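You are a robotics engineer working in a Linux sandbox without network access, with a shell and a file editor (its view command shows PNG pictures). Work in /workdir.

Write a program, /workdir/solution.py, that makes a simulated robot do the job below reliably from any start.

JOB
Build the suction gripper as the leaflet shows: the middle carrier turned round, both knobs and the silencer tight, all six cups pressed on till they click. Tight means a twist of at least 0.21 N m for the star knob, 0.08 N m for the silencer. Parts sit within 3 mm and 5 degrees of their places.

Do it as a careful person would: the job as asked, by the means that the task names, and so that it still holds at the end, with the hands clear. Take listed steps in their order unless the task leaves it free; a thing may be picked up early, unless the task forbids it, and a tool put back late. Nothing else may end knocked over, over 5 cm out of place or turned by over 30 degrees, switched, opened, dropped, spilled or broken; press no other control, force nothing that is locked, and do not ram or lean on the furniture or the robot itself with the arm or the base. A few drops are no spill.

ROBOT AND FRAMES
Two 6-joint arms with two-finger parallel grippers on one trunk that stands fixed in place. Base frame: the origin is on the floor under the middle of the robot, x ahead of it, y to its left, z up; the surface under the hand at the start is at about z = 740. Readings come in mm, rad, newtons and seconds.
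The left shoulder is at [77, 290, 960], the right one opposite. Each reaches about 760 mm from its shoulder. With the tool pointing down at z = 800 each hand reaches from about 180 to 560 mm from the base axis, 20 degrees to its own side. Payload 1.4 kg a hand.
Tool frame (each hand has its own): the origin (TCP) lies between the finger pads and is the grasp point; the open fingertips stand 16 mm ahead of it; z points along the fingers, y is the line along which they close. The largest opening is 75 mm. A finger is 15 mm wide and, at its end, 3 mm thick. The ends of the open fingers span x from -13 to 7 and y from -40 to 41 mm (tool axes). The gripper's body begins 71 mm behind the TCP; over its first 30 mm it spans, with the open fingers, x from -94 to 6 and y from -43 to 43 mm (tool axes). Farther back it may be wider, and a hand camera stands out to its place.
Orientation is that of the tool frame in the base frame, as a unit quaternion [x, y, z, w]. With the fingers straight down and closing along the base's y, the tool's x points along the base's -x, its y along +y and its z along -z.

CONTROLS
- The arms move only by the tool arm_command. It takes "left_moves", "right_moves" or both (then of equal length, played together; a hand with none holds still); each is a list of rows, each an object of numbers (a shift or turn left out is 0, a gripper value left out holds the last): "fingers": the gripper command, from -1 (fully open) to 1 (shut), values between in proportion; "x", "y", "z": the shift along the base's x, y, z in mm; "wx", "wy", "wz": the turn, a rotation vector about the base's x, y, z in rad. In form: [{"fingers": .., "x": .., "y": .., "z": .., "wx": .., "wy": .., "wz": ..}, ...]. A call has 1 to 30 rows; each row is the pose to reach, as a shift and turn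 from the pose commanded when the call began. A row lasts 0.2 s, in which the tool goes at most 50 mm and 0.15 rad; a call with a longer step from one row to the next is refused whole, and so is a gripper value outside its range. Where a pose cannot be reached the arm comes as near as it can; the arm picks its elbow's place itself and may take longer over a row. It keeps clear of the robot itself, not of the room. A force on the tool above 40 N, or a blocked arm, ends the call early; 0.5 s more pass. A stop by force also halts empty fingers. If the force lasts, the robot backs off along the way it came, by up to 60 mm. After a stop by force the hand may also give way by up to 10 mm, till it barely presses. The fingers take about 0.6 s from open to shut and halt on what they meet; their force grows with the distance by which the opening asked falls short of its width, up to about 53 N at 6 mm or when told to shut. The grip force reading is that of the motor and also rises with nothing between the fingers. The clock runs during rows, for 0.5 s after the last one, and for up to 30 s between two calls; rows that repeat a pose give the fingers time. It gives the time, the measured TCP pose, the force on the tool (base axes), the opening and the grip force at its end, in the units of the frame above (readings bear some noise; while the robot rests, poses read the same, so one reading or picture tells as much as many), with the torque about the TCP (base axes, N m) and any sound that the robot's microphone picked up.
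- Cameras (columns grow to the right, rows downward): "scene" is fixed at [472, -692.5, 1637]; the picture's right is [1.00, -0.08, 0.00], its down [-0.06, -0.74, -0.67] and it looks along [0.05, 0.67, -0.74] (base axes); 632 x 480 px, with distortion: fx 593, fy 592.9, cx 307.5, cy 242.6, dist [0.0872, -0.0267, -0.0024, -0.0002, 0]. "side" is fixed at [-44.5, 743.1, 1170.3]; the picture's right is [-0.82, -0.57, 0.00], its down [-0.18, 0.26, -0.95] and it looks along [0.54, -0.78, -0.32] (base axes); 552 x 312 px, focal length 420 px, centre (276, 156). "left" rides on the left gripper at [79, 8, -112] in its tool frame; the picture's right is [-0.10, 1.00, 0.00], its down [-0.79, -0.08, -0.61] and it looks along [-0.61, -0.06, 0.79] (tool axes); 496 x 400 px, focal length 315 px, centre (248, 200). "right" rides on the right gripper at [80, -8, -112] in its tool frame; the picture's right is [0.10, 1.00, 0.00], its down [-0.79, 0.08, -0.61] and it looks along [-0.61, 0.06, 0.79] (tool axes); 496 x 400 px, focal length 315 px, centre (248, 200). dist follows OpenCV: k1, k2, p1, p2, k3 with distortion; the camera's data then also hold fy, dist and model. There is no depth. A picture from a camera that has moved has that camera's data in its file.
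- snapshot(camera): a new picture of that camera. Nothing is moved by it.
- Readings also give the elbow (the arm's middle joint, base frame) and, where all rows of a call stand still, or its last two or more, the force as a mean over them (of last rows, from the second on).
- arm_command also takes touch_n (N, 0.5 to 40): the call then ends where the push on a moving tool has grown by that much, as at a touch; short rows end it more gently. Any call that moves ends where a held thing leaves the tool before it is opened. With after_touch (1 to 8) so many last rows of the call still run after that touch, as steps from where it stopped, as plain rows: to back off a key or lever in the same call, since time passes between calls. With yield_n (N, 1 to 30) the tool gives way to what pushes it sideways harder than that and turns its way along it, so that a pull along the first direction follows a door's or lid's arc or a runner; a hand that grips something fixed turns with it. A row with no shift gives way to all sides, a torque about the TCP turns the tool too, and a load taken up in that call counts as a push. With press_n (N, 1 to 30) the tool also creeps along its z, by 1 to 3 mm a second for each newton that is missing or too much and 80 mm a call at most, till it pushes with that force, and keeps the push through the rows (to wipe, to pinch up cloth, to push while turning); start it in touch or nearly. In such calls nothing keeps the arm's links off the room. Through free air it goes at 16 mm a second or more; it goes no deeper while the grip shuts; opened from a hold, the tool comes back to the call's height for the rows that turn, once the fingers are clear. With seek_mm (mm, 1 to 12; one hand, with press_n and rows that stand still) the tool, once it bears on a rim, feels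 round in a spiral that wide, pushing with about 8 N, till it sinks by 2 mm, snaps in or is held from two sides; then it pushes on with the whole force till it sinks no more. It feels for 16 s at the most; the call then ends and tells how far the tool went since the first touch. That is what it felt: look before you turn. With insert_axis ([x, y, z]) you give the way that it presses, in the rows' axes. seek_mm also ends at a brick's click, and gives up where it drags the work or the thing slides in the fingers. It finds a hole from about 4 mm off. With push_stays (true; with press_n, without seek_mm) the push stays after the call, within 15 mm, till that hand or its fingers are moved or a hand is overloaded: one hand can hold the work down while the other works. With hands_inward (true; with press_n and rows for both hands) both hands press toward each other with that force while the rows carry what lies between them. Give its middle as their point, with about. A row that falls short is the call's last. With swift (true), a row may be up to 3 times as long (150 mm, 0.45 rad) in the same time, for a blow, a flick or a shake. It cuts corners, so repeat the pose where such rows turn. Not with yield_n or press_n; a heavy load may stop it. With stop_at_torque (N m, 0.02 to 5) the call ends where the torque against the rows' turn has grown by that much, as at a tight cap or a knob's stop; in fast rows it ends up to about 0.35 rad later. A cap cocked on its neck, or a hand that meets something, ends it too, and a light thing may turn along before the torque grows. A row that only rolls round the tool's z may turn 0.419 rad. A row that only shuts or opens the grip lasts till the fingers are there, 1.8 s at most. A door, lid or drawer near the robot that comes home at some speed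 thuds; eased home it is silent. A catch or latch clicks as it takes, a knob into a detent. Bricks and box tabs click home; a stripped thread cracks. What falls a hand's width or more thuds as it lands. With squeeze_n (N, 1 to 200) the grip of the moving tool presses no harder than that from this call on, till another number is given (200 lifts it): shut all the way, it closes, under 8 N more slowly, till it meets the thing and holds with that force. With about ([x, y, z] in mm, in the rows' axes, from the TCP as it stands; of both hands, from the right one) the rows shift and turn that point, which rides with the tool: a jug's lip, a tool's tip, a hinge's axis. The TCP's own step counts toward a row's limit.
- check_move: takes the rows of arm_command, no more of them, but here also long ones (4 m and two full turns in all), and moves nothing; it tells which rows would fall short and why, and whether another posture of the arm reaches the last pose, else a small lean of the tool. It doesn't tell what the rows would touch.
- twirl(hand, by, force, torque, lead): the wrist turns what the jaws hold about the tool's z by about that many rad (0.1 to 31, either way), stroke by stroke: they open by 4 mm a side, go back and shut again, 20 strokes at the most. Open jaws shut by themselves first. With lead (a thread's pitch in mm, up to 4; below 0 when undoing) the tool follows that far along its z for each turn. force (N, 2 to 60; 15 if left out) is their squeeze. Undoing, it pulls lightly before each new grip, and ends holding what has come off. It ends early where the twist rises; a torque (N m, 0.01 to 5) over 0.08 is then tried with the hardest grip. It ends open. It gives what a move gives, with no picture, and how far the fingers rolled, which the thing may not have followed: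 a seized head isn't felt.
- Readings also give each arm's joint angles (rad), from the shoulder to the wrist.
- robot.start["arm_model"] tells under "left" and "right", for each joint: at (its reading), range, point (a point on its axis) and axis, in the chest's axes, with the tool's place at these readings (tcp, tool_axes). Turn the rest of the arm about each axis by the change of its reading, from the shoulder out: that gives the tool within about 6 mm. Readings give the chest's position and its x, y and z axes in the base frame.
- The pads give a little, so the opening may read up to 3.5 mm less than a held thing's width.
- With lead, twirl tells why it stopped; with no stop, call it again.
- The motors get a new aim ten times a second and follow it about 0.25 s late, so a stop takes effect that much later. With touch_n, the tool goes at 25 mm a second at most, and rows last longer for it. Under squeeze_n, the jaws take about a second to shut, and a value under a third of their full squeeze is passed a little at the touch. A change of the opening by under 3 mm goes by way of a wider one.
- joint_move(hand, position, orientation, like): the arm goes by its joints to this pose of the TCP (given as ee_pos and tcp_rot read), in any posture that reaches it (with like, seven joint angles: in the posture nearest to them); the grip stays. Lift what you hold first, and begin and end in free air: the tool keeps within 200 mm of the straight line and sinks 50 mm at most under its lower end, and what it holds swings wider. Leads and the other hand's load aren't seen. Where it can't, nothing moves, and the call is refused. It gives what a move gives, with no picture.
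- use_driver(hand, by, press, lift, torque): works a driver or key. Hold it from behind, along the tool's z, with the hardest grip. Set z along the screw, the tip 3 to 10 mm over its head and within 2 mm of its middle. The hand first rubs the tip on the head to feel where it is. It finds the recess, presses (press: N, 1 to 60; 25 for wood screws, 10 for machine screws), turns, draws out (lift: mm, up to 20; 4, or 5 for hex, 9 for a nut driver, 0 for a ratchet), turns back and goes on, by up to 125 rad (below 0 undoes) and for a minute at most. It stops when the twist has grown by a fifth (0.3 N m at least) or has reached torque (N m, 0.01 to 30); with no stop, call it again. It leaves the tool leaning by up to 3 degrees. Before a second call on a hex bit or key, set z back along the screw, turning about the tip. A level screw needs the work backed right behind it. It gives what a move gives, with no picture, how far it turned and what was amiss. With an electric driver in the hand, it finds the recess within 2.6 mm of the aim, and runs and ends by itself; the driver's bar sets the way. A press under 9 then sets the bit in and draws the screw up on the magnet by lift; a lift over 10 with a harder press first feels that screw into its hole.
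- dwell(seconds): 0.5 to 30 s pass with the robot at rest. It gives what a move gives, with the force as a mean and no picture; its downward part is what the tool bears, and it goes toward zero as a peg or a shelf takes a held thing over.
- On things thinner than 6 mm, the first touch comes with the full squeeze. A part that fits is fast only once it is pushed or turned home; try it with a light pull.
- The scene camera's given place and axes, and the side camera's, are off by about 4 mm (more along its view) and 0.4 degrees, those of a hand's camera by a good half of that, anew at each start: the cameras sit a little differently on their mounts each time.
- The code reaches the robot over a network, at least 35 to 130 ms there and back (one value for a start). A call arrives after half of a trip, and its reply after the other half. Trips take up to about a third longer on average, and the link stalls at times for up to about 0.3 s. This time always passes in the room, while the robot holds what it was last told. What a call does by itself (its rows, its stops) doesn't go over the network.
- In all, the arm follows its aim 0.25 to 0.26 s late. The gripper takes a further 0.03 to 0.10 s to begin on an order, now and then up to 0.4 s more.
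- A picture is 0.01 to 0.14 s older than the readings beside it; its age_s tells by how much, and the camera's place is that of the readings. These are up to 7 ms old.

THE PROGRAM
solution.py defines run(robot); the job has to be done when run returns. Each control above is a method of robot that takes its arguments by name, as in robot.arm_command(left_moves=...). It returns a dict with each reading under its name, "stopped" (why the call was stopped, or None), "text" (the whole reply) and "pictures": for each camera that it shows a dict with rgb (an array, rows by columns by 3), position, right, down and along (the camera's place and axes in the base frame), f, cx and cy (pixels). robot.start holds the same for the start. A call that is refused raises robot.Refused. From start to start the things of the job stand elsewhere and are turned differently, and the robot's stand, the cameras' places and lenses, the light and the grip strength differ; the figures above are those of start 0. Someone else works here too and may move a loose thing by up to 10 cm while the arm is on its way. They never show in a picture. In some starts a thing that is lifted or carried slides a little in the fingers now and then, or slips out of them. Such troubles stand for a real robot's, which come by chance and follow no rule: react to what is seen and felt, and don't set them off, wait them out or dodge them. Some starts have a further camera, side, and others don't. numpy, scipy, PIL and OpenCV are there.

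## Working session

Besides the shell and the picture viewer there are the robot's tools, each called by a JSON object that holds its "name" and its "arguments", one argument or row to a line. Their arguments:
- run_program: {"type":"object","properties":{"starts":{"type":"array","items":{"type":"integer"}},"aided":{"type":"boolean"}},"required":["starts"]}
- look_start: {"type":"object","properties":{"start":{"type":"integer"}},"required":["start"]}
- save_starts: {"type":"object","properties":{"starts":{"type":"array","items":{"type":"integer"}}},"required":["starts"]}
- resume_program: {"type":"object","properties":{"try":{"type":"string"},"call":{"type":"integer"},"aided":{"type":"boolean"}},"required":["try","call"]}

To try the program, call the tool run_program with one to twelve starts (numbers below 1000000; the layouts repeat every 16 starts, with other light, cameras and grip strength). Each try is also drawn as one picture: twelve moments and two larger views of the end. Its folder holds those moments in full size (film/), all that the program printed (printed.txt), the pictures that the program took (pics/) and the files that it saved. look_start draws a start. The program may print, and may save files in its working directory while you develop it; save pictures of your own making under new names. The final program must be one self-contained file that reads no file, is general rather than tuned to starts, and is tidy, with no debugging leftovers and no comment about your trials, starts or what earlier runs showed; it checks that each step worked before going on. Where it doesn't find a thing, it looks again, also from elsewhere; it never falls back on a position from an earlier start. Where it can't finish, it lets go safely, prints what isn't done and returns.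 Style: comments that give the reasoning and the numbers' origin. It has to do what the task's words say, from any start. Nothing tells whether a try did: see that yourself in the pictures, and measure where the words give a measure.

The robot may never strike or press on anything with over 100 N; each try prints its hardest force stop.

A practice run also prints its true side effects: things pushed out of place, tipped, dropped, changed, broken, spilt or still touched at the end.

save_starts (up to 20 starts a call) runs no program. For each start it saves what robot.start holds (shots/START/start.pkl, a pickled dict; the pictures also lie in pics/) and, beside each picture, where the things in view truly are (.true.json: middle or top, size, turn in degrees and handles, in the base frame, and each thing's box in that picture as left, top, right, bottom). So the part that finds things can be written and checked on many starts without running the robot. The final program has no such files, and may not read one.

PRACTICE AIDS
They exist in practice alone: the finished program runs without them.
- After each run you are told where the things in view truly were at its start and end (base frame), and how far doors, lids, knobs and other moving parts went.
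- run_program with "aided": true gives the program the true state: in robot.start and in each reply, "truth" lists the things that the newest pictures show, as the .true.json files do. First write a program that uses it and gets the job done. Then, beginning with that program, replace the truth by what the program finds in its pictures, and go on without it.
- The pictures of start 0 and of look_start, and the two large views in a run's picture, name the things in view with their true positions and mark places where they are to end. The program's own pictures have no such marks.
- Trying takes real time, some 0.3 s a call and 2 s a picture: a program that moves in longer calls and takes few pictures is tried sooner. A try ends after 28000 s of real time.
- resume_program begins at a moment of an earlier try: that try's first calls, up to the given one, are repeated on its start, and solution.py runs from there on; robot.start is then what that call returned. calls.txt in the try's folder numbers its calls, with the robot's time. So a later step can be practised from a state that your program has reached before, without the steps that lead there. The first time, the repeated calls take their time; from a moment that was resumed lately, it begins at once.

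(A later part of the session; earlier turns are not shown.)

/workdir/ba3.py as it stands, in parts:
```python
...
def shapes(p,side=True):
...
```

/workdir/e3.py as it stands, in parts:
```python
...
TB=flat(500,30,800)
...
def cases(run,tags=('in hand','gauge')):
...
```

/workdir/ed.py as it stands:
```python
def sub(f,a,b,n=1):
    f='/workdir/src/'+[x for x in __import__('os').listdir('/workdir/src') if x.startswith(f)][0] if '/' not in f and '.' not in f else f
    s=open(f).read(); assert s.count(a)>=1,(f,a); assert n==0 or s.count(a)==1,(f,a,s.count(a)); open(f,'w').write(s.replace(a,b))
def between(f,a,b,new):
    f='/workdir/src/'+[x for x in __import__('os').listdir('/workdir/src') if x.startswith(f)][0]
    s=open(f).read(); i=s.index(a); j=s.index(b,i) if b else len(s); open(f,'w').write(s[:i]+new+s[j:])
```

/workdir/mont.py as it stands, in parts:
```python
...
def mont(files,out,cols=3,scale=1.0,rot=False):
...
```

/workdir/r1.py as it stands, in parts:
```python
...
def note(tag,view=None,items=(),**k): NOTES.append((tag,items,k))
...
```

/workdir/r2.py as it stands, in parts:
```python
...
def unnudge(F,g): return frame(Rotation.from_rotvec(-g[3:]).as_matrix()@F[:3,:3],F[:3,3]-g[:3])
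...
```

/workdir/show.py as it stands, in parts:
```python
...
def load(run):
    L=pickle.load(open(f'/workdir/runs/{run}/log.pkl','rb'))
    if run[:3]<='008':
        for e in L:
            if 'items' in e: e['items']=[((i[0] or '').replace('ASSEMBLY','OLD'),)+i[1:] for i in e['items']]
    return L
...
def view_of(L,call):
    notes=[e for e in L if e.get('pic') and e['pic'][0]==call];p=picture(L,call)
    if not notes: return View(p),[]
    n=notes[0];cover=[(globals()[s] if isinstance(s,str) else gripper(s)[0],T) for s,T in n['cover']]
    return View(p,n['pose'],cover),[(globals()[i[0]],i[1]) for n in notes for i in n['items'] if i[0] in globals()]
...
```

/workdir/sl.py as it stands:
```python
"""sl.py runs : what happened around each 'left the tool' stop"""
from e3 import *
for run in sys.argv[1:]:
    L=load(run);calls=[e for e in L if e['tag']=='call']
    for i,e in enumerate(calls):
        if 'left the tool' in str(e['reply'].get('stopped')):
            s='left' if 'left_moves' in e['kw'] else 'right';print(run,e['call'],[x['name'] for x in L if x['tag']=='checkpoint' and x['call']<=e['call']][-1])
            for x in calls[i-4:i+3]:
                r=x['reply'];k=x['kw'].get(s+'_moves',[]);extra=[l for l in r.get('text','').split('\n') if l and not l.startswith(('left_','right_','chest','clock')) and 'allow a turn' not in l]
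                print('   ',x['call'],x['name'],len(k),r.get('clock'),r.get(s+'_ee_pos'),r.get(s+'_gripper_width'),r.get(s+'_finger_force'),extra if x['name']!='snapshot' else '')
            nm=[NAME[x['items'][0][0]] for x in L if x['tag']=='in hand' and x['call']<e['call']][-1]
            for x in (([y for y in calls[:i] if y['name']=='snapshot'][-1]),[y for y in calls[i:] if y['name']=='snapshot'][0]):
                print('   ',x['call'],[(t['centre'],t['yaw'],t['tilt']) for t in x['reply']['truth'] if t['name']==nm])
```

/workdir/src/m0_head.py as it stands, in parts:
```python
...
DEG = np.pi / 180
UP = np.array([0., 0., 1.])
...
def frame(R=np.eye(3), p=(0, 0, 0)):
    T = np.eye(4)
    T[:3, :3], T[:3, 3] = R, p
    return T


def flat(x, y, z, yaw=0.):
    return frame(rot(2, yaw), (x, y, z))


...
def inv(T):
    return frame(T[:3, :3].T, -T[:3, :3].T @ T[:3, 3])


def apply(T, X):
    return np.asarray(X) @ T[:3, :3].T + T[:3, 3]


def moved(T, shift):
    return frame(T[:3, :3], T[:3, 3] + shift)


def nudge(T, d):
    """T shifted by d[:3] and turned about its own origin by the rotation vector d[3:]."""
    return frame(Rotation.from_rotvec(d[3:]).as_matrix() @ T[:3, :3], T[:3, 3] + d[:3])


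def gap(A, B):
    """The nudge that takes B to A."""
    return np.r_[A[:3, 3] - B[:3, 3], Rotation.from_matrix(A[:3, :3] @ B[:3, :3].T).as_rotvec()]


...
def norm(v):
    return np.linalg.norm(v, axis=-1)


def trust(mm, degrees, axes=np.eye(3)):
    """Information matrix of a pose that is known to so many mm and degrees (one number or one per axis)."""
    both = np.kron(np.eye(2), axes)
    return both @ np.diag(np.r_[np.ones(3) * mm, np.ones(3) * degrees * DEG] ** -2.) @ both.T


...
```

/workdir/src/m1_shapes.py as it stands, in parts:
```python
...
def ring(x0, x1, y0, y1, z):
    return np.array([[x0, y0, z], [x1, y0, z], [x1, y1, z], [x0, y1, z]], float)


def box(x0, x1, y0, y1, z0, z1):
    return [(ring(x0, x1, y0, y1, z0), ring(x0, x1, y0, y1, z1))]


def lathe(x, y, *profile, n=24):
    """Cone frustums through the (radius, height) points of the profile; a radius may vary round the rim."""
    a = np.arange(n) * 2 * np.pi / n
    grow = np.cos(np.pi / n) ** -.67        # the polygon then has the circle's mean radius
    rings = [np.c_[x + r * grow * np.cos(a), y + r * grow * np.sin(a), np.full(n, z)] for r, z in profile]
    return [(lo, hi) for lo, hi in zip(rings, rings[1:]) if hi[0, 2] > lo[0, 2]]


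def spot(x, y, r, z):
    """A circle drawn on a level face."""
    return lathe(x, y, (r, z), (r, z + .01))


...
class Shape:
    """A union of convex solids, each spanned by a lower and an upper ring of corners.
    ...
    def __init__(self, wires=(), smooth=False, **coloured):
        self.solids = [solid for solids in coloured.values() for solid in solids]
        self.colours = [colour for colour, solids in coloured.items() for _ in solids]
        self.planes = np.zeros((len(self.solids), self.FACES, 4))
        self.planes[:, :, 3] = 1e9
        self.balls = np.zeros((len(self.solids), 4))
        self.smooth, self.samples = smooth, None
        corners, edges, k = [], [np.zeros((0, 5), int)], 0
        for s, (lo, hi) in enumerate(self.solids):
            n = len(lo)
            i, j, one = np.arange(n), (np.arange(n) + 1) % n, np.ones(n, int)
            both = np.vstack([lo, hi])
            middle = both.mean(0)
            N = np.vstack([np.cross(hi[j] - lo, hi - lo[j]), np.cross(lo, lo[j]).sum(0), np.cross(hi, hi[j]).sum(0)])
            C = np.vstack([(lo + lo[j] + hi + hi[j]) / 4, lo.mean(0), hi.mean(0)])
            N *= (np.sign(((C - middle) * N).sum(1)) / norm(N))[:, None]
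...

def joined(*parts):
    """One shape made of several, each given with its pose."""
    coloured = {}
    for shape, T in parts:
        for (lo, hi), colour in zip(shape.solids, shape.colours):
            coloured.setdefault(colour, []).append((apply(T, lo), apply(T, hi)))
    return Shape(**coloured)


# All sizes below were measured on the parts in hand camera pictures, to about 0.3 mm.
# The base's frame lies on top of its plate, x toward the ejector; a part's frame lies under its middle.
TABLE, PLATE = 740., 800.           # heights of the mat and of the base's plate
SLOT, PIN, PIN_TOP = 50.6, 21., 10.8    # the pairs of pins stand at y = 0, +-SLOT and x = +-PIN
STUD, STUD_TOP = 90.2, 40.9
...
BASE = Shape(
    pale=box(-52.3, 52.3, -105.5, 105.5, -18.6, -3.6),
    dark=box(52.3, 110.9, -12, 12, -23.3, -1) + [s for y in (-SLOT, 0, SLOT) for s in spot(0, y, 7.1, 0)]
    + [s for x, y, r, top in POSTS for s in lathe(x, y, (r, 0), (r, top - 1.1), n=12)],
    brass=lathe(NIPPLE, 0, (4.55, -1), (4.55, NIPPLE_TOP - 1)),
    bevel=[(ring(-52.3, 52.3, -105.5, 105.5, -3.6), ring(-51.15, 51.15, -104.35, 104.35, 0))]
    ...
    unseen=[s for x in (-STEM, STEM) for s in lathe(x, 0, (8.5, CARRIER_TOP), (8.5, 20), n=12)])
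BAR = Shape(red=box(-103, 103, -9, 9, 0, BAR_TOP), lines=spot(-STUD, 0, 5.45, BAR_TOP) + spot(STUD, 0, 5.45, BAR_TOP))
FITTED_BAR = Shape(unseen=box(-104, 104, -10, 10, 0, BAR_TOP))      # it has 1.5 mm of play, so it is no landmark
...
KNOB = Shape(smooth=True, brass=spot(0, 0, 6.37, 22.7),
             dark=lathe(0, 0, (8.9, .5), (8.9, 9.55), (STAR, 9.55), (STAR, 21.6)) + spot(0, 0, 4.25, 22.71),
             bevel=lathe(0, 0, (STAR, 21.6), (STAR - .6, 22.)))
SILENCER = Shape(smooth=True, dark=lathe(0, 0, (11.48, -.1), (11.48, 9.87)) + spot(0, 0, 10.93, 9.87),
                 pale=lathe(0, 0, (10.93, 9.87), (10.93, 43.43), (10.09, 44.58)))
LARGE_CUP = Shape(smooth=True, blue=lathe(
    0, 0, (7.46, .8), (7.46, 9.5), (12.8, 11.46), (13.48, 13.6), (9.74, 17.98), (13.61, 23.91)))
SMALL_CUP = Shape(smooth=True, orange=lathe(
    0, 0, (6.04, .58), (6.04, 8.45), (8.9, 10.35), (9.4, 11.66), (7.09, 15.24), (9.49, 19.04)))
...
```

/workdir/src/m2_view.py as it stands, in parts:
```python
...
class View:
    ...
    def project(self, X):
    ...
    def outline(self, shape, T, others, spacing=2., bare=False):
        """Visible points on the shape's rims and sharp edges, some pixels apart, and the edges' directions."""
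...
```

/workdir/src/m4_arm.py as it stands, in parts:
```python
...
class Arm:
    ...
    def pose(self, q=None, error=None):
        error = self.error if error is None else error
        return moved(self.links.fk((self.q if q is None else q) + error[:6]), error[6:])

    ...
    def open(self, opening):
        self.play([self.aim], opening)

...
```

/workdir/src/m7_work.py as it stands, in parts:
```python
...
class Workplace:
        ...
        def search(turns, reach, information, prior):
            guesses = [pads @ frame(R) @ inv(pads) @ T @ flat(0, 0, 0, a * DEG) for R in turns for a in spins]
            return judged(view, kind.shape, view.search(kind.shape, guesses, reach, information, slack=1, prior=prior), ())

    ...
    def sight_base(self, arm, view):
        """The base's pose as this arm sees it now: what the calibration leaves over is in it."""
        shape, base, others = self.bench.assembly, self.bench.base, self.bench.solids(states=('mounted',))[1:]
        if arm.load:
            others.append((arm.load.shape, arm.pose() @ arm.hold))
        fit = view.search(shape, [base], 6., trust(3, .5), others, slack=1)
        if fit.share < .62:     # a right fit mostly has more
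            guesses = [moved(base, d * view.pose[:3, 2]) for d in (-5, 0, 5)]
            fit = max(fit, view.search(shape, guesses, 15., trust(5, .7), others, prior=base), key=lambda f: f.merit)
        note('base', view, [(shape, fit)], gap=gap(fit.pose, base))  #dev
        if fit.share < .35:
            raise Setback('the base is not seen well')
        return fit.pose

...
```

```bash
cd /workdir; export OMP_NUM_THREADS=1; cp -r src src_old4; cat r1.py; cat pf2.py; cat > u4.py <<'E'
from ba3 import *
p,poses=pickle.load(open('ba3.pkl','rb'));S=shapes(p)[0][0]
ims=[]
for run,c,P in [('016_start21',46,(-52,-100,-5)),('016_start21',46,(-52,-40,-10)),('016_start21',57,(-52,-100,-5)),('016_start21',57,(-52,50,-5)),('016_start7',12,(-52,-45,-5)),('016_start7',12,(0,-105,-5)),('016_start21',50,(0,-105,-5)),('016_start21',50,(52,60,-5))]:
    L=load(run);v,items=view_of(L,c)
    b=[i for i in items if i[0] is BASE][0][1];others=[i for i in items if i[0] is not BASE][:1]
    f=v.search(S,[b],6.,trust(5,.7),others,slack=1);print(run,c,'%.2f'%f.share,gap(f.pose,b)*[1,1,1,57,57,57]);b=f.pose
    s=8;im=cv2.resize(v.rgb[:,:,::-1],None,fx=s,fy=s,interpolation=cv2.INTER_CUBIC)
    X,D=v.outline(S,b,[],spacing=4.)
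    for q in v.project(apply(b,X)): cv2.circle(im,tuple(np.round((q+.5)*s-.5).astype(int)),2,(255,0,255),-1)
    u=np.clip((v.project(apply(b,P))*s).astype(int),200,v.size*s-200)
    ims.append(im[u[1]-200:u[1]+200,u[0]-200:u[0]+200][::-1,::-1].copy())
mont(ims,'v/a.png',4)
E
python3 u4.py
```

```text
"""r1.py KINDS runs... : replays in_hand over each held episode with the present source; errors against the truth"""
from e3 import *
import types
if 'B' in os.environ: BLEED[0]=float(os.environ['B'])
NOTES=[]
def note(tag,view=None,items=(),**k): NOTES.append((tag,items,k))
import dv;dv.note=note
KIND={k:next(x for x in KINDS if x.shape is globals()[k]) for k in NAME}
def episodes(run):
    L=load(run);eps=[];new=True
    for e in L:
        if e['tag']=='taking': new=True
        if e['tag']=='plan' and 'tilt' in e: tilt=e['tilt']*DEG
        if e['tag']=='in hand': e['slant']=tilt*new if 'tilt' in dir() else 0
        if e['tag']=='in hand':
            if new or eps[-1][0]['items'][0][0]!=e['items'][0][0]: eps.append([]);new=False
            eps[-1].append(e)
    return L,eps
if __name__=='__main__':
  kinds=sys.argv[1].split(',');ALL={}
  for run in sys.argv[2:]:
    L,eps=episodes(run);calls={e['call']:e for e in L if e['tag']=='call'};bases={e['pic'][0]:e for e in L if e['tag']=='base' and e.get('pic')}
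    for ep in eps:
        nm=ep[0]['items'][0][0]
        if nm not in kinds or (os.environ.get('SL') and not ep[0]['slant']): continue
        kind=KIND[nm];arm=types.SimpleNamespace(load=Thing(kind,None),holds=lambda k:True);rows=[]
        for i,e in enumerate(ep):
            c=e['pic'][0];p=dict(calls[c]['reply']['pictures'][e['pic'][1]]);p['rgb']=cv2.imdecode(p['rgb'],1)
            op,tool=e['cover'][0];v=View(p,e['pose'],[(gripper(op)[0],tool)]);arm.pose=lambda:tool
            if i==0:
                F=e['items'][0][1];g=e['gap'];T=frame(Rotation.from_rotvec(-g[3:]).as_matrix()@F[:3,:3],F[:3,3]-g[:3]);arm.hold=arm.gripped=inv(tool)@T
            try: Workplace.in_hand(None,arm,v,e['slant'])
            except Setback as s: rows.append('%d:FAIL'%c);continue
            n=NOTES[-1];T=tool@arm.hold;mid=apply(T,kind.shape.middle);old=apply(e['items'][0][1],kind.shape.middle)
            if os.environ.get('SL') and i<2: print('   ',c,'slant %.0f slid %d tilt %.0f'%(e['slant']/DEG,n[2]['slid'],np.arccos(T[2,2])/DEG),[(round(f.share,2),round(f.score,2)) for _,f in n[1]])
            if c not in bases: continue
            B=bases[c]['items'][0][1]
            if os.environ.get('RB'):
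                B=v.fit(globals()[bases[c]['items'][0][0]],B,trust(3,.5),[(kind.shape,T)],prior=nudge(B,-bases[c]['gap']),reaches=(2,2,1.5,1.5)).pose
            ts=[(apply(B@inv(TB),t['centre']),t) for t in calls[c]['reply'].get('truth',[]) if t['name']==NAME[nm]]
            if not ts: continue
            P,t=min(ts,key=lambda t:norm(t[0]-mid))
            if norm(P-mid)>20: continue
            eye=e['pose'][:3,3];ray=(mid-eye)/norm(mid-eye);side=np.cross(UP,ray);side/=norm(side);up=np.cross(ray,side)
            r=[(mid-P)@ray,(mid-P)@side,(mid-P)@up,(old-P)@ray,n[2]['slid'],np.arccos(B[:3,2]@T[:3,2])/DEG,t['tilt'],np.arccos(-ray[2])/DEG,n[1][0][1].share,n[1][0][1].score,c];rows.append(r)
        R=np.array([r for r in rows if not isinstance(r,str)]);fails=[r for r in rows if isinstance(r,str)]
        if len(R):
            ALL.setdefault(nm,[]).append(R)
            print('%s %4d %-9s %-5s n=%2d along %5.1f ±%.1f (old %5.1f) side %4.1f up %4.1f slid %.2f tilt %.1f true %.1f ray %.0f share %.2f score %.2f'%(run[:3]+'.'+run[9:],ep[0]['call'],nm,ep[0]['pic'][1],len(R),R[:,0].mean(),R[:,0].std(),R[:,3].mean(),*R[:,[1,2,4,5,6,7,8,9]].mean(0)),*fails)
            if os.environ.get('V'): print(R)
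        elif fails: print(run,nm,fails)
  for nm,Rs in ALL.items(): print(nm,'rms of episode medians',np.round(np.sqrt(np.mean([np.median(R[:,:4],0)**2 for R in Rs],0)),2).tolist())
"""pf2.py KIND : joint fit of a round part's model and of the edge bias to ds.pkl"""
from show import *
TB=flat(500,30,800);GAMMA=float(os.environ.get('G',1))
SM=int(os.environ.get('SM',1))
def knob(g):
    star=np.tile([g.R,g.Rm,g.Rv,g.Rm],6)
    return Shape(smooth=SM,dark=lathe(0,0,(g.r0,g.z0),(g.r0,g.h0),(star,g.h0),(star,g.top-g.cz))+spot(0,0,g.rh,g.bt+.01),bevel=lathe(0,0,(star,g.top-g.cz),(star-g.c,g.top)),brass=spot(0,0,g.rb,g.bt))
def sil(g): return Shape(smooth=SM,dark=lathe(0,0,(g.r0,g.z0),(g.r0,g.h0))+spot(0,0,g.r,g.h0),pale=lathe(0,0,(g.r,g.h0),(g.r,g.top-g.cz),(g.r-g.c,g.top)))
def cup(g): return Shape(smooth=SM,blue=lathe(0,0,(g.r0,g.z0),(g.r0,g.h0),(g.r1,g.h1),(g.r1b,g.h1b),(g.r2,g.h2),(g.r3,g.top)))
M=dict(KNOB=(knob,11.15,dict(z0=0,R=17,Rm=15.75,Rv=14.5,r0=9,h0=9.5,top=22,cz=1.,c=1.,rh=4.1,rb=6.4,bt=22.4)),
 SILENCER=(sil,22.5,dict(z0=0,r0=11.1,h0=10,r=11,top=45,cz=1.,c=1.)),
 LARGE_CUP=(cup,12,dict(z0=0,r0=7.3,h0=9.5,r1=13.2,h1=11.3,r1b=13.2,h1b=13,r2=9.7,h2=17.8,r3=13.6,top=23.5)),
 SMALL_CUP=(cup,9.5,dict(z0=0,r0=6,h0=8.45,r1=9.3,h1=10.2,r1b=9.3,h1b=11.5,r2=7.1,h2=15,r3=9.4,top=18.7)))
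def outl(v,shape,T,others,spacing,silh):
    planes = shape.planes.reshape(-1, 4);eye=apply(inv(T), v.pose[:3, 3])
    front = np.r_[planes[:, :3] @ eye > planes[:, 3], True]
    a, b, f, g, sharp = shape.edges.T
    keep = (front[f] != front[g]) | (front[f] & (sharp > 0));a,b=a[keep],b[keep]
    A, B = shape.corners[a], shape.corners[b]
    length = np.minimum(norm(v.project(apply(T, A)) - v.project(apply(T, B))), 900) + 1e-9
    end = np.cumsum(length);along = np.arange(spacing / 2, end[-1], spacing);e = np.searchsorted(end, along)
    fr=((end[e] - along) / length[e])[:, None];X = B[e] + (A - B)[e] * fr
    ok = v.visible(shape, T, X, others)
    if shape.smooth: ok[ok]=(sharp[keep][e[ok]]>0)|~shape.hides(eye,2*X[ok]-eye,-.08)
    D = (A - B)[e[ok]]
    return a[e][ok],b[e][ok],fr[ok],X[ok],D/norm(D)[:,None]
def gather(name,tilt=1,most=14):
    D=pickle.load(open('ds.pkl','rb'));out=[];groups={}
    for d in D.values():
        if d['name']==name and d['truth']['tilt']<=tilt and d['share']>.55: groups.setdefault((d['run'],d['side'],d['tag']),[]).append(d)
    for k,g in groups.items():
        n=most if k[2]=='in hand' else 4
        for d in (g if len(g)<=n else [g[i] for i in np.linspace(0,len(g)-1,n).astype(int)]):
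            p=dict(d['pic']);p['rgb']=cv2.imdecode(p['rgb'],1);d['v']=View(p,d['pose'],[(gripper(d['opening'])[0],d['tool'])])
            c=np.array(d['truth']['centre'],float)
            if d['tag']=='gauge' and 'CUP' in name: c[1]=30+SLOT*round((c[1]-30)/SLOT)
            d['P']=flat(*(c-UP*M[name][1]),yaw_of(d['T']));d['others']=[(globals()[d['asm']],TB)] if d['tag']=='gauge' else [];out.append(d)
    return out
def polarity(v,uv,n,o):
    s=np.array([-1.7,1.7]);line=(uv[:,None]+(o[:,None]+s)[:,:,None]*n[:,None]).astype(np.float32)
    I=cv2.remap(v.smooth,line,None,cv2.INTER_LINEAR)+4;d=I[:,1]-I[:,0];P=os.environ.get('P','a')
    if P=='b': I=I**2.2
    if P=='c': return (d*d*d/255).sum(1)/((d*d).sum(1)+1e-6)
    if P=='d': I=I.sum(2);return (I[:,1]-I[:,0])/I.sum(1)
    return (d*d*(I[:,1]-I[:,0])/(I[:,1]+I[:,0])).sum(1)/((d*d).sum(1)+1e-6)
if __name__=='__main__':
    name=sys.argv[1];mk,mid,P0=M[name];data=gather(name);silh=int(os.environ.get('SILH',0));print(len(data),'pictures')
    cams=sorted({(d['run'],d['side']) for d in data});K=os.environ.get('K','one');kn=len(cams) if K=='each' else 1;k=np.zeros(kn)+float(os.environ.get('KF',0));k0=k.copy()
    make=lambda p:mk(type('G',(),p));p=dict(P0);names=list(p);S=make(p);I=trust(.4,(.7,.7,10));N=len(p)
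    for d in data: d['U']=d['v'].search(S,[d['P']],2.,I,d['others'],slack=1,prior=d['P']).pose
    for it,reach in enumerate([3,2,2,2]+[1.5]*8):
        S=make(p);dC=np.array([(make({**p,n:p[n]+.01}).corners-S.corners)*100 for n in names]);H=np.zeros((N+kn,)*2);g=np.zeros(N+kn);back=[];tot=cnt=0;res=[]
        for d in data:
            v,T=d['v'],d['U'];ci=cams.index((d['run'],d['side'])) if kn>1 else 0
            a,b,fr,X,D=outl(v,S,T,d['others'],1.5,silh);uv,n=v.normals(T,X,D);o,c=v.nearest_edges(uv,n,reach);W=apply(T,X);Pc=apply(inv(v.pose),W)
            pol=polarity(v,uv,n,o);o=o+k[ci]*pol
            m=n*v.f/Pc[:,2:];pull=np.c_[m,-(m*Pc[:,:2]).sum(1)/Pc[:,2]]@v.pose[:3,:3].T
            J=np.c_[np.einsum('pkj,kj->kp',dC[:,b]*(1-fr)+dC[:,a]*fr,pull@T[:3,:3]),np.zeros((len(o),kn))];J[:,N+ci]=-pol
            Kk=np.c_[pull,np.cross(W-T[:3,3],pull)];w=c/(c+15)/(1+(o/(.3*reach))**2)/.36
            A=np.linalg.inv(Kk.T@(Kk*w[:,None])+I);Bm=Kk.T@(J*w[:,None]);gc=Kk.T@(w*o)+I@gap(d['P'],T)
            H+=J.T@(J*w[:,None])-Bm.T@A@Bm;g+=J.T@(w*o)-Bm.T@A@gc;back.append((A,Bm,gc));tot+=((c>0)&(abs(o)<.4)).sum();cnt+=len(o)
            I2=trust(30,(.3,.3,10));e=gap(nudge(T,np.linalg.solve(Kk.T@(Kk*w[:,None])+I2,Kk.T@(w*o)+I2@gap(d['P'],T))),d['P'])[:3];ray=T[:3,3]-v.pose[:3,3];res.append(e@ray/norm(ray))
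        pri=np.r_[[{'z0':.3}.get(n,.3) for n in names],[1e-4 if K=='none' else 1.]*kn]**-2.
        x=np.linalg.solve(H+np.diag(pri),g-pri*np.r_[[p[n]-P0[n] for n in names],k-k0])
        for i,n in enumerate(names): p[n]=p[n]+x[i] if n=='z0' else max(.1,p[n]+x[i])
        k=k+x[N:]
        for d,(A,Bm,gc) in zip(data,back): d['U']=nudge(d['U'],A@(gc-Bm@x))
    print('inliers %.3f along sd %.2f'%(tot/cnt,np.std(res)),' '.join('%s=%.2f'%kv for kv in p.items()),'k',' '.join('%.2f'%x for x in k))
    if os.environ.get('V'):
        G={}
        for d,r in zip(data,res): G.setdefault((d['run'],d['side'],d['tag']),[]).append(r)
        for kk,r in G.items(): print('  ',*kk,np.array(r))
016_start21 46 0.88 [-0.  -0.1  0.2 -0.   0.3 -0.2]
016_start21 46 0.88 [-0.  -0.1  0.2 -0.   0.3 -0.2]
016_start21 57 0.83 [-2.6 -2.4  1.9 -0.2 -0.2 -0.7]
016_start21 57 0.83 [-2.6 -2.4  1.9 -0.2 -0.2 -0.7]
016_start7 12 0.87 [-1.2 -0.7 -1.1  1.  -0.3 -0.3]
016_start7 12 0.87 [-1.2 -0.7 -1.1  1.  -0.3 -0.3]
016_start21 50 0.62 [-1.2 -0.   0.6 -0.2 -0.1 -0.3]
016_start21 50 0.62 [-1.2 -0.   0.6 -0.2 -0.1 -0.3]
```

View /workdir/v/a.png

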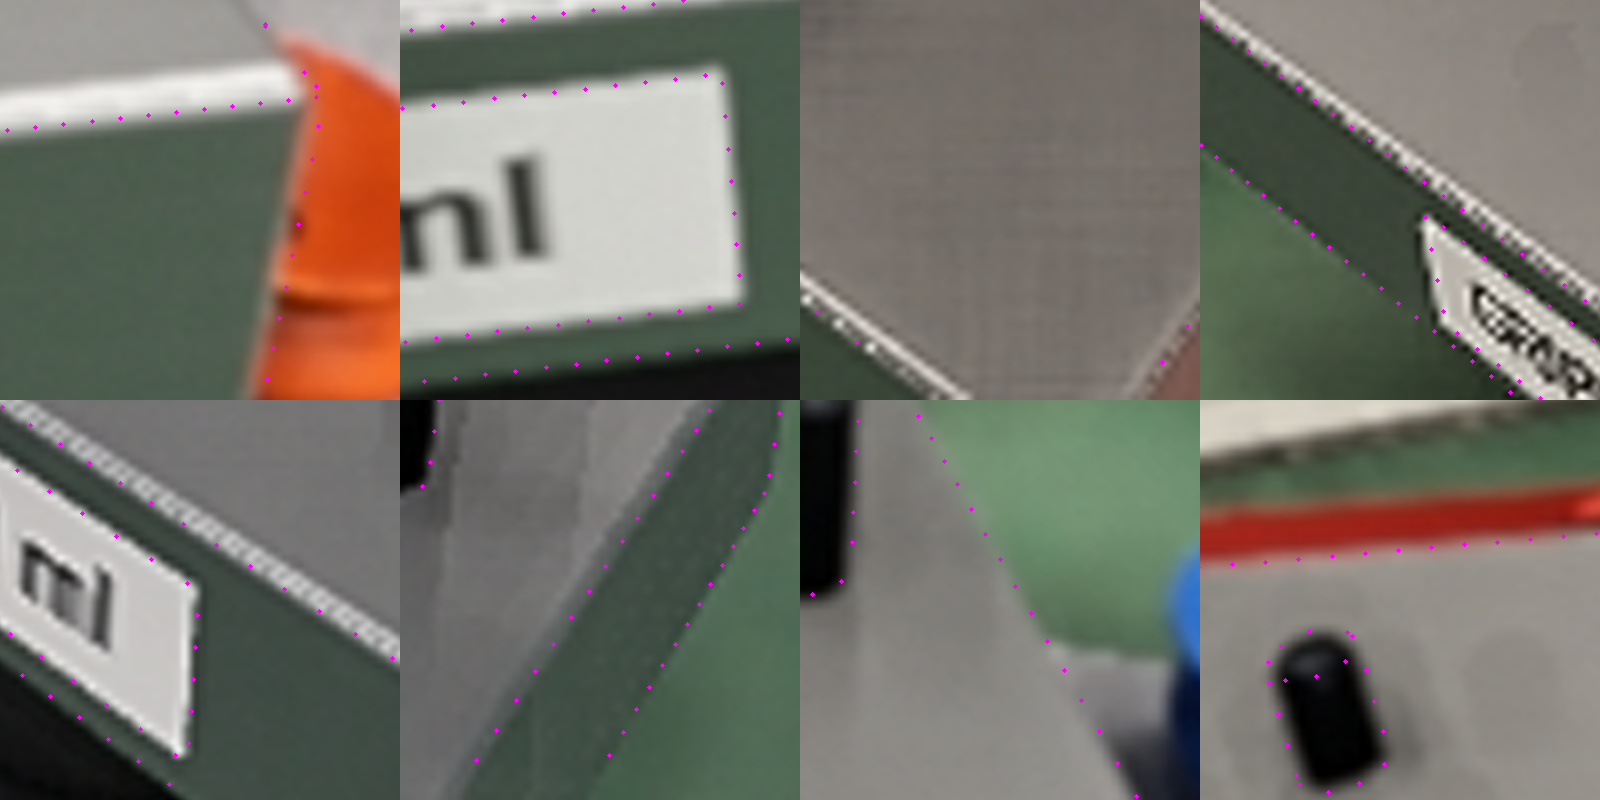

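```bash
cd /workdir; export OMP_NUM_THREADS=1; cat > /tmp/e.py <<'E'
import sys;sys.path.insert(0,'/workdir')
from ed import *
sub('m1',"        self.smooth, self.samples = smooth, None\n","        self.wires, self.smooth, self.samples = wires, smooth, None\n")
between('m1','def joined(','# All sizes below','''def joined(*parts):
    """One shape made of several, each given with its pose."""
    coloured = {}
    for shape, T in parts:
        for (lo, hi), colour in zip(shape.solids, shape.colours):
            coloured.setdefault(colour, []).append((apply(T, lo), apply(T, hi)))
    return Shape([apply(T, wire) for shape, T in parts for wire in shape.wires], all(shape.smooth for shape, _ in parts), **coloured)


''')
between('m1','SLOT, PIN, PIN_TOP =','BAR = Shape','''SLOT, PIN, PIN_TOP = 50.57, 21., 10.8       # the pairs of pins stand at y = 0, +-SLOT and x = +-PIN
STUD, STUD_TOP = 90.07, 40.9
NIPPLE, NIPPLE_TOP = 97.65, 7.3
CARRIER_TOP, STEM = 16., 39.        # the tall stem stands at x = STEM, the short one opposite
BAR_TOP, BOARD_TOP = 12., 10.

POSTS = ([(x, y, 2.95, PIN_TOP) for y in (-SLOT, 0, SLOT) for x in (-PIN, PIN)]
         + [(0, y, 3.83, STUD_TOP) for y in (-STUD, STUD)])
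LABEL = np.array([[-51.9, y, z] for y, z in ((-45.2, -4.6), (45.2, -4.6), (45.2, -16.75), (-45.2, -16.75), (-45.2, -4.6))])
BASE = Shape(
    wires=[LABEL],
    pale=box(-51.8, 51.6, -104.7, 104.7, -19.15, -.9),
    dark=box(51.6, 111.3, -12.35, 12.35, -23.4, -.75) + [s for y in (-SLOT, 0, SLOT) for s in spot(0, y, 7.5, 0)]
    + [s for x, y, r, top in POSTS for s in lathe(x, y, (r, 0), (r, top - .95), n=12)],
    brass=lathe(NIPPLE, 0, (4.55, -.75), (4.55, NIPPLE_TOP - .95)),
    bevel=[(ring(-51.8, 51.6, -104.7, 104.7, -.9), ring(-51.2, 51., -104.1, 104.1, 0))]
    + [s for x, y, r, top in POSTS + [(NIPPLE, 0, 4.55, NIPPLE_TOP)] for s in lathe(x, y, (r, top - .95), (r - .95, top), n=12)],
    unseen=box(-56, 56, -56, 56, TABLE - PLATE, -52) + box(-25, 25, -25, 25, -52, -18) + box(63, 83, -36, 0, -21, -3))
CARRIER = Shape(
    grey=box(-50, 50, -11, 11, 0, CARRIER_TOP) + spot(-PIN, 0, 3.3, CARRIER_TOP) + spot(PIN, 0, 3.3, CARRIER_TOP),
    brass=lathe(-STEM, 0, (6.7, 20), (6.7, 25.6), (3.55, 25.6), (3.55, 32.6), n=16)
    + lathe(STEM, 0, (5.3, 20), (5.3, 43.6), (2.45, 43.6), (2.45, 50.5), n=16),
    unseen=[s for x in (-STEM, STEM) for s in lathe(x, 0, (8.5, CARRIER_TOP), (8.5, 20), n=12)])
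''')
E
python3 /tmp/e.py
cat > rb.py <<'E'
"""rb.py runs : replays all base fits with the present model, keeps them in rb/"""
from e3 import *
from r2 import unnudge
HALF={'star knob':(KNOB,11.15),'silencer':(SILENCER,22.5),'large suction cup':(LARGE_CUP,12),'small suction cup':(SMALL_CUP,9.5)}
os.makedirs('rb',exist_ok=True)
for run in sys.argv[1:]:
    L=pickle.load(open(f'runs/{run}/log.pkl','rb'));calls={e['call']:e for e in L if e['tag']=='call'};out={};R=[]
    for e in L:
        if e['tag']=='base' and e.get('pic') and e['pic'][1]!='scene':
            c=e['pic'][0];v,items=view_of(L,c);shape=globals()[e['items'][0][0]];B=e['items'][0][1];base=unnudge(B,e['gap'])
            others=[(s,T) for s,T in items if s is not shape][:1]
            for t in calls[c]['reply'].get('truth',[]):
                if t['name'] in HALF and t['centre'][2]>815: others.append((HALF[t['name']][0],B@inv(TB)@flat(*(np.array(t['centre'])-UP*HALF[t['name']][1]))))
            fit = v.search(shape, [base], 6., trust(3, .5), others, slack=1);first=fit.share
            guesses = [moved(base, d * v.pose[:3, 2]) for d in (-5, 0, 5)]
            f2=v.search(shape, guesses, 15., trust(5, .7), others, prior=base)
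            best=max(fit,f2,key=lambda f:f.merit);out[c]=(best.pose,best.share,best.hits,first)
            R.append([c,e['items'][0][2],first,f2.share,best.share,norm(gap(fit.pose,f2.pose)[:3])])
    R=np.array(R);pickle.dump(out,open(f'rb/{run}.pkl','wb'))
    print(run,len(R),'old mean %.2f min %.2f | first mean %.2f min %.2f | best mean %.2f min %.2f'%(R[:,1].mean(),R[:,1].min(),R[:,2].mean(),R[:,2].min(),R[:,4].mean(),R[:,4].min()),'first worse:',[(int(r[0]),round(float(r[2]),2),round(float(r[4]),2)) for r in R if r[4]-r[2]>.06][:8],flush=True)
E
(python3 rb.py 016_start{21,6,7,8,9,10} 015_start{0,1,2} > /tmp/rb1.txt 2>&1 &) ; python3 rb.py 016_start{12,13,14,15,17} 015_start{3,4,5} > /tmp/rb2.txt 2>&1; cat /tmp/rb1.txt /tmp/rb2.txt
```

```text
Still running in the background as job /tmp/bash_jobs.1000/132793658085 (pid 7254).
```

```bash
cd /workdir; export OMP_NUM_THREADS=1; python3 sl.py 016_start10 016_start12 016_start15 | cut -c1-200; for r in 10 12 15; do grep -c ' grip ' runs/016_start$r/lines.txt; grep -n -E ' grip |left the tool' runs/016_start$r/lines.txt | cut -c1-60 | head -7; done; cat /tmp/rb1.txt /tmp/rb2.txt
```

```text
016_start10 113 fit the left carrier
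    109 arm_command 2 246.0 [372.8, 239.3, 760.0] 35.9 0.0 []
    110 arm_command 1 247.2 [372.1, 239.9, 759.4] 21.9 56.2 []
    111 arm_command 7 249.3 [372.4, 240.1, 785.5] 21.9 55.9 []
    112 snapshot 0 None None None None 
    113 arm_command 21 252.3 [387.0, 231.2, 896.6] 0.0 43.1 ['stopped in row 8 (left hand): the held thing left the tool; the commanded pose is now the measured one']
    114 arm_command 2 253.4 [386.9, 231.2, 896.5] 0.0 43.3 []
    115 arm_command 1 254.4 [386.9, 231.4, 896.5] 13.9 0.0 []
    112 [([500.0, 30.0, 826.0], -180.0, 0), ([376.0, 243.0, 791.0], 35.0, 0), ([500.0, -20.0, 826.0], 0.0, 0)]
    118 [([500.0, 30.0, 826.0], -180.0, 0), ([397.0, 217.0, 751.0], 49.0, 90), ([500.0, -20.0, 826.0], 0.0, 0)]
016_start12 83 fit the middle carrier
    79 arm_command 4 182.3 [364.7, 70.4, 759.5] 36.4 0.0 []
    80 arm_command 1 183.4 [364.8, 70.2, 759.6] 21.5 56.0 []
    81 arm_command 7 185.4 [365.5, 69.5, 783.7] 21.5 55.4 []
    82 snapshot 0 None None None None 
    83 arm_command 18 188.3 [381.5, 58.5, 860.9] 0.0 42.7 ['stopped in row 7 (left hand): the held thing left the tool; the commanded pose is now the measured one']
    84 arm_command 2 189.3 [381.4, 58.5, 860.9] 0.0 42.8 []
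    85 arm_command 1 190.3 [381.4, 58.5, 860.9] 14.2 0.1 []
    82 [([364.0, 72.0, 789.0], -127.0, 0), ([500.0, -21.0, 826.0], 0.0, 0), ([409.0, 351.0, 766.0], 21.0, 0)]
    88 [([345.0, 89.0, 766.0], -97.0, 0), ([500.0, -21.0, 826.0], 0.0, 0), ([409.0, 351.0, 766.0], 21.0, 0)]
016_start15 37 fit the right carrier
    33 arm_command 5 86.0 [411.5, 237.6, 759.8] 35.9 0.1 []
    34 arm_command 1 87.0 [412.0, 237.2, 760.0] 21.8 57.4 []
    35 arm_command 7 88.9 [409.6, 237.5, 783.0] 21.8 56.8 []
    36 snapshot 0 None None None None 
    37 arm_command 25 91.7 [415.9, 235.4, 896.5] 0.0 43.8 ['stopped in row 7 (left hand): the held thing left the tool; the commanded pose is now the measured one']
    38 arm_command 2 92.7 [415.5, 236.4, 895.8] 0.0 43.8 []
    39 arm_command 1 93.6 [415.3, 235.9, 895.7] 14.1 0.0 []
    36 [([508.0, 160.0, 766.0], -2.0, 0), ([412.0, 237.0, 787.0], -41.0, 1), ([414.0, 331.0, 766.0], -14.0, 0)]
    42 [([508.0, 160.0, 766.0], -2.0, 0), ([418.0, 242.0, 766.0], -50.0, 0), ([414.0, 331.0, 766.0], -14.0, 0)]
4
64:40 grip  width=21.80 force=55.90
89:68 grip  width=21.60 force=56.10
98:83 grip  width=21.40 force=56.10
120:110 grip  width=21.90 force=56.20
122:113   >> stopped in row 8 (left hand): the held thing le
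123:113 SETBACK  why=the left arm was stopped: stopped in ro
15
58:38 grip  width=21.40 force=56.00
80:64 grip  width=21.60 force=55.70
89:80 grip  width=21.50 force=56.00
91:83   >> stopped in row 7 (left hand): the held thing left
92:83 SETBACK  why=the left arm was stopped: stopped in row 
104:94 grip  width=21.80 force=55.80
126:117 grip  width=21.60 force=56.40
17
52:34 grip  width=21.80 force=57.40
54:37   >> stopped in row 7 (left hand): the held thing left
55:37 SETBACK  why=the left arm was stopped: stopped in row 
67:48 grip  width=21.80 force=56.80
89:76 grip  width=21.40 force=57.10
98:91 grip  width=21.50 force=57.20
124:124 grip  width=22.30 force=57.00
016_start21 9 old mean 0.60 min 0.56 | first mean 0.81 min 0.57 | best mean 0.84 min 0.82 first worse: [(42, 0.57, 0.85)]
016_start6 115 old mean 0.65 min 0.53 | first mean 0.72 min 0.59 | best mean 0.72 min 0.60 first worse: []
016_start7 103 old mean 0.70 min 0.58 | first mean 0.78 min 0.51 | best mean 0.80 min 0.70 first worse: [(40, 0.67, 0.87), (42, 0.61, 0.89), (58, 0.68, 0.87), (84, 0.51, 0.89), (257, 0.62, 0.79), (796, 0.69, 0.75)]
016_start8 110 old mean 0.69 min 0.58 | first mean 0.78 min 0.44 | best mean 0.80 min 0.74 first worse: [(40, 0.62, 0.88), (50, 0.44, 0.9), (193, 0.66, 0.81), (199, 0.66, 0.8), (229, 0.65, 0.81), (271, 0.7, 0.82), (936, 0.66, 0.77)]
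016_start9 117 old mean 0.70 min 0.62 | first mean 0.73 min 0.16 | best mean 0.79 min 0.68 first worse: [(42, 0.16, 0.89), (47, 0.4, 0.92), (77, 0.7, 0.83), (671, 0.19, 0.83), (683, 0.25, 0.82), (700, 0.22, 0.73), (706, 0.23, 0.68), (712, 0.3, 0.69)]
016_start10 8 old mean 0.73 min 0.68 | first mean 0.74 min 0.42 | best mean 0.85 min 0.82 first worse: [(46, 0.42, 0.85), (54, 0.42, 0.89)]
016_start12 119 old mean 0.70 min 0.60 | first mean 0.75 min 0.31 | best mean 0.78 min 0.67 first worse: [(42, 0.58, 0.9), (54, 0.43, 0.92), (100, 0.42, 0.87), (106, 0.4, 0.86), (321, 0.31, 0.76), (326, 0.38, 0.77)]
016_start13 144 old mean 0.69 min 0.59 | first mean 0.79 min 0.62 | best mean 0.81 min 0.68 first worse: [(36, 0.62, 0.87), (52, 0.67, 0.89), (57, 0.64, 0.88), (67, 0.67, 0.9), (77, 0.66, 0.91), (80, 0.7, 0.87), (91, 0.67, 0.9), (94, 0.69, 0.86)]
016_start14 109 old mean 0.70 min 0.63 | first mean 0.77 min 0.29 | best mean 0.79 min 0.73 first worse: [(66, 0.59, 0.89), (257, 0.59, 0.76), (286, 0.29, 0.82)]
016_start15 111 old mean 0.70 min 0.58 | first mean 0.73 min 0.17 | best mean 0.77 min 0.66 first worse: [(54, 0.17, 0.72), (66, 0.21, 0.91), (112, 0.58, 0.87), (654, 0.37, 0.69), (660, 0.55, 0.69), (666, 0.37, 0.66), (672, 0.59, 0.7), (684, 0.55, 0.69)]
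```

```bash
cd /workdir; cat /tmp/rb1.txt /tmp/rb2.txt | cut -c1-130; ps aux | grep rb.py | head
```

```text
016_start21 9 old mean 0.60 min 0.56 | first mean 0.81 min 0.57 | best mean 0.84 min 0.82 first worse: [(42, 0.57, 0.85)]
016_start6 115 old mean 0.65 min 0.53 | first mean 0.72 min 0.59 | best mean 0.72 min 0.60 first worse: []
016_start7 103 old mean 0.70 min 0.58 | first mean 0.78 min 0.51 | best mean 0.80 min 0.70 first worse: [(40, 0.67, 0.87), (42, 0.
016_start8 110 old mean 0.69 min 0.58 | first mean 0.78 min 0.44 | best mean 0.80 min 0.74 first worse: [(40, 0.62, 0.88), (50, 0.
016_start9 117 old mean 0.70 min 0.62 | first mean 0.73 min 0.16 | best mean 0.79 min 0.68 first worse: [(42, 0.16, 0.89), (47, 0.
016_start10 8 old mean 0.73 min 0.68 | first mean 0.74 min 0.42 | best mean 0.85 min 0.82 first worse: [(46, 0.42, 0.85), (54, 0.4
015_start0 72 old mean 0.64 min 0.48 | first mean 0.70 min 0.44 | best mean 0.72 min 0.51 first worse: [(40, 0.46, 0.87), (52, 0.4
015_start1 34 old mean 0.71 min 0.62 | first mean 0.78 min 0.43 | best mean 0.79 min 0.73 first worse: [(44, 0.43, 0.93)]
015_start2 89 old mean 0.68 min 0.58 | first mean 0.72 min 0.43 | best mean 0.73 min 0.60 first worse: [(39, 0.43, 0.9), (51, 0.43
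016_start12 119 old mean 0.70 min 0.60 | first mean 0.75 min 0.31 | best mean 0.78 min 0.67 first worse: [(42, 0.58, 0.9), (54, 0.
016_start13 144 old mean 0.69 min 0.59 | first mean 0.79 min 0.62 | best mean 0.81 min 0.68 first worse: [(36, 0.62, 0.87), (52, 0
016_start14 109 old mean 0.70 min 0.63 | first mean 0.77 min 0.29 | best mean 0.79 min 0.73 first worse: [(66, 0.59, 0.89), (257, 
016_start15 111 old mean 0.70 min 0.58 | first mean 0.73 min 0.17 | best mean 0.77 min 0.66 first worse: [(54, 0.17, 0.72), (66, 0
016_start17 112 old mean 0.70 min 0.61 | first mean 0.79 min 0.68 | best mean 0.80 min 0.68 first worse: []
agent     7444  0.0  0.0   4320  2672 ?        S    23:31   0:00 grep rb.py
```

```bash
cd /workdir; export OMP_NUM_THREADS=1; cat > u5.py <<'E'
from e3 import *
from r2 import unnudge
HALF={'star knob':(KNOB,11.15),'silencer':(SILENCER,22.5),'large suction cup':(LARGE_CUP,12),'small suction cup':(SMALL_CUP,9.5)}
rng=np.random.default_rng(0)
for run in sys.argv[1:]:
    L=pickle.load(open(f'runs/{run}/log.pkl','rb'));calls={e['call']:e for e in L if e['tag']=='call'};rb=pickle.load(open(f'rb/{run}.pkl','rb'));R=[]
    E=[e for e in L if e['tag']=='base' and e.get('pic') and e['pic'][1]!='scene']
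    for e in E[::5]:
            c=e['pic'][0];v,items=view_of(L,c);shape=globals()[e['items'][0][0]];B,share,hits,_=rb[c];base=unnudge(e['items'][0][1],e['gap'])
            others=[(s,T) for s,T in items if s is not shape][:1]
            for t in calls[c]['reply'].get('truth',[]):
                if t['name'] in HALF and t['centre'][2]>815: others.append((HALF[t['name']][0],B@inv(TB)@flat(*(np.array(t['centre'])-UP*HALF[t['name']][1]))))
            fs=[v.fit(shape,nudge(B,rng.normal(size=6)*np.r_[.7,.7,.7,.4*DEG,.4*DEG,.4*DEG]),trust(5,.7),others,prior=base) for k in range(8)]
            f=max(fs,key=lambda f:f.merit);at=apply(inv(B),v.pose[:3,3]+110*v.pose[:3,2])
            R.append([c,share,f.share,norm(apply(f.pose,at)-apply(B,at))])
    R=np.array(R);print(run,len(R),'median move %.2f'%np.median(R[:,3]),[(int(r[0]),*np.round(r[1:],2).tolist()) for r in R if r[2]-r[1]>.025 or r[3]>.6],flush=True)
E
python3 u5.py 016_start{6,7,8,9,12,13,14,15} 015_start{0,2}
```

```text
016_start6 23 median move 0.02 []
016_start7 21 median move 0.01 []
016_start8 22 median move 0.01 []
016_start9 24 median move 0.01 []
016_start12 24 median move 0.01 [(407, 0.75, 0.77, 0.7)]
016_start13 29 median move 0.02 []
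016_start14 22 median move 0.01 [(257, 0.76, 0.79, 0.65)]
016_start15 23 median move 0.02 [(305, 0.66, 0.68, 0.65)]
015_start0 15 median move 0.01 [(207, 0.67, 0.67, 2.23), (339, 0.51, 0.56, 0.89)]
015_start2 18 median move 0.01 [(397, 0.61, 0.64, 0.35)]
```

```bash
cd /workdir; export OMP_NUM_THREADS=1; cat ds.py; python3 - <<'E'
from ed import *
sub('show.py',"    return L\n","""    if os.path.exists(f'/workdir/rb/{run}.pkl') and not os.environ.get('OLD'):
        rb=pickle.load(open(f'/workdir/rb/{run}.pkl','rb'))
        for e in L:
            if e['tag']=='base' and e.get('pic') and e['pic'][0] in rb:
                T,share,hits,_=rb[e['pic'][0]];F=e['items'][0][1];g=e['gap'];G=frame(Rotation.from_rotvec(-g[3:]).as_matrix()@F[:3,:3],F[:3,3]-g[:3])
                e['items']=[(e['items'][0][0],T,share,hits,0)];e['gap']=gap(T,G)
    return L
""")
between('m7','        fit = view.search(shape, [base], 6.','        note(\'base\', view, [(shape, fit)], gap','''        # The plate's rim has several edges side by side, so a fine search and a wide one may end on different ones.
        guesses = [moved(base, d * view.pose[:3, 2]) for d in (-5, 0, 5)]
        fit = max(view.search(shape, [base], 6., trust(3, .5), others, slack=1),
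                  view.search(shape, guesses, 15., trust(5, .7), others, prior=base), key=lambda f: f.merit)
''')
E
cat > u6.py <<'E'
"""errors of the logged in-hand/gauge fits against the truth, by kind (OLD=1: with the logged base fits)"""
from e3 import *
D={}
for run in sys.argv[1:]:
    G={}
    for L,e,c,nm,T,B,mid,p,t in cases(run):
        eye=e['pose'][:3,3];ray=(mid-eye)/norm(mid-eye);side=np.cross(UP,ray);side/=norm(side);up=np.cross(ray,side)
        G.setdefault((nm,e['tag'],e['pic'][1]),[]).append([(mid-p)@ray,(mid-p)@side,(mid-p)@up])
    for k,v in G.items(): D.setdefault(k[:2],[]).append(np.median(v,0))
np.set_printoptions(precision=2)
for k,v in sorted(D.items()): print('%-10s %-8s n=%2d'%(*k,len(v)),'mean',np.mean(v,0),'sd',np.std(v,0))
E
R="016_start6 016_start7 016_start8 016_start9 016_start12 016_start13 016_start14 016_start15 016_start17"; OLD=1 python3 u6.py $R; echo; python3 u6.py $R
```

```text
"""ds.py runs... : adds the pictures of round parts with their true places to ds.pkl"""
from e3 import *
D=pickle.load(open('ds.pkl','rb')) if os.path.exists('ds.pkl') else {}
for run in sys.argv[1:]:
    for L,e,c,nm,T,B,mid,p,t in cases(run):
        if nm in('CARRIER','BAR'): continue
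        b=[x for x in L if x['tag']=='base' and x.get('pic') and x['pic'][0]==c][0];C=TB@inv(B)
        pic=[x for x in L if x['tag']=='call' and x['call']==c][0]['reply']['pictures'][e['pic'][1]]
        D[run,c]=dict(run=run,call=c,name=nm,tag=e['tag'],side=e['pic'][1],pic=pic,pose=C@e['pose'],opening=e['cover'][0][0],tool=C@e['cover'][0][1],T=C@T,truth=t,asm=b['items'][0][0],share=b['items'][0][2])
pickle.dump(D,open('ds.pkl','wb'));print(len(D))
BAR        gauge    n= 9 mean [ 1.87 -0.2  -0.69] sd [0.71 0.37 0.4 ]
BAR        in hand  n= 9 mean [ 1.01 -0.34 -0.64] sd [0.6  0.26 0.44]
CARRIER    gauge    n=10 mean [-0.68  0.3  -0.55] sd [0.59 0.22 0.15]
CARRIER    in hand  n=10 mean [-0.77  0.24 -0.18] sd [0.92 0.15 0.22]
KNOB       gauge    n=18 mean [-0.18 -0.16  0.08] sd [0.6  0.3  0.15]
KNOB       in hand  n=16 mean [-0.23  0.05  0.17] sd [0.77 0.33 0.3 ]
LARGE_CUP  gauge    n=15 mean [-0.21  0.3   0.36] sd [1.18 0.16 0.29]
LARGE_CUP  in hand  n=15 mean [-0.04  0.22  0.31] sd [0.52 0.25 0.28]
SILENCER   gauge    n=14 mean [ 0.15 -0.2   0.03] sd [0.48 0.32 0.21]
SILENCER   in hand  n= 9 mean [-0.13 -0.02 -0.38] sd [0.43 0.29 0.32]
SMALL_CUP  gauge    n=17 mean [-0.37  0.14  0.04] sd [0.61 0.3  0.26]
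SMALL_CUP  in hand  n=17 mean [-0.65  0.17  0.09] sd [1.07 0.24 0.21]

BAR        gauge    n= 9 mean [ 1.64 -0.15 -0.68] sd [0.7  0.37 0.39]
BAR        in hand  n= 9 mean [ 0.9  -0.38 -0.63] sd [0.63 0.24 0.39]
CARRIER    gauge    n=10 mean [-0.34  0.31 -0.55] sd [0.55 0.25 0.14]
CARRIER    in hand  n=10 mean [-0.34  0.22 -0.24] sd [0.22 0.1  0.13]
KNOB       gauge    n=18 mean [ 0.46 -0.3   0.02] sd [0.62 0.14 0.1 ]
KNOB       in hand  n=16 mean [ 0.29  0.09 -0.05] sd [0.77 0.16 0.28]
LARGE_CUP  gauge    n=15 mean [0.37 0.36 0.15] sd [0.71 0.15 0.18]
LARGE_CUP  in hand  n=15 mean [0.26 0.27 0.12] sd [0.45 0.26 0.24]
SILENCER   gauge    n=14 mean [-0.25 -0.08  0.01] sd [0.39 0.26 0.17]
SILENCER   in hand  n= 9 mean [-0.38  0.06 -0.14] sd [0.17 0.27 0.29]
SMALL_CUP  gauge    n=17 mean [-0.45  0.21 -0.01] sd [0.52 0.25 0.26]
SMALL_CUP  in hand  n=17 mean [-0.55  0.21  0.02] sd [0.95 0.22 0.2 ]
```

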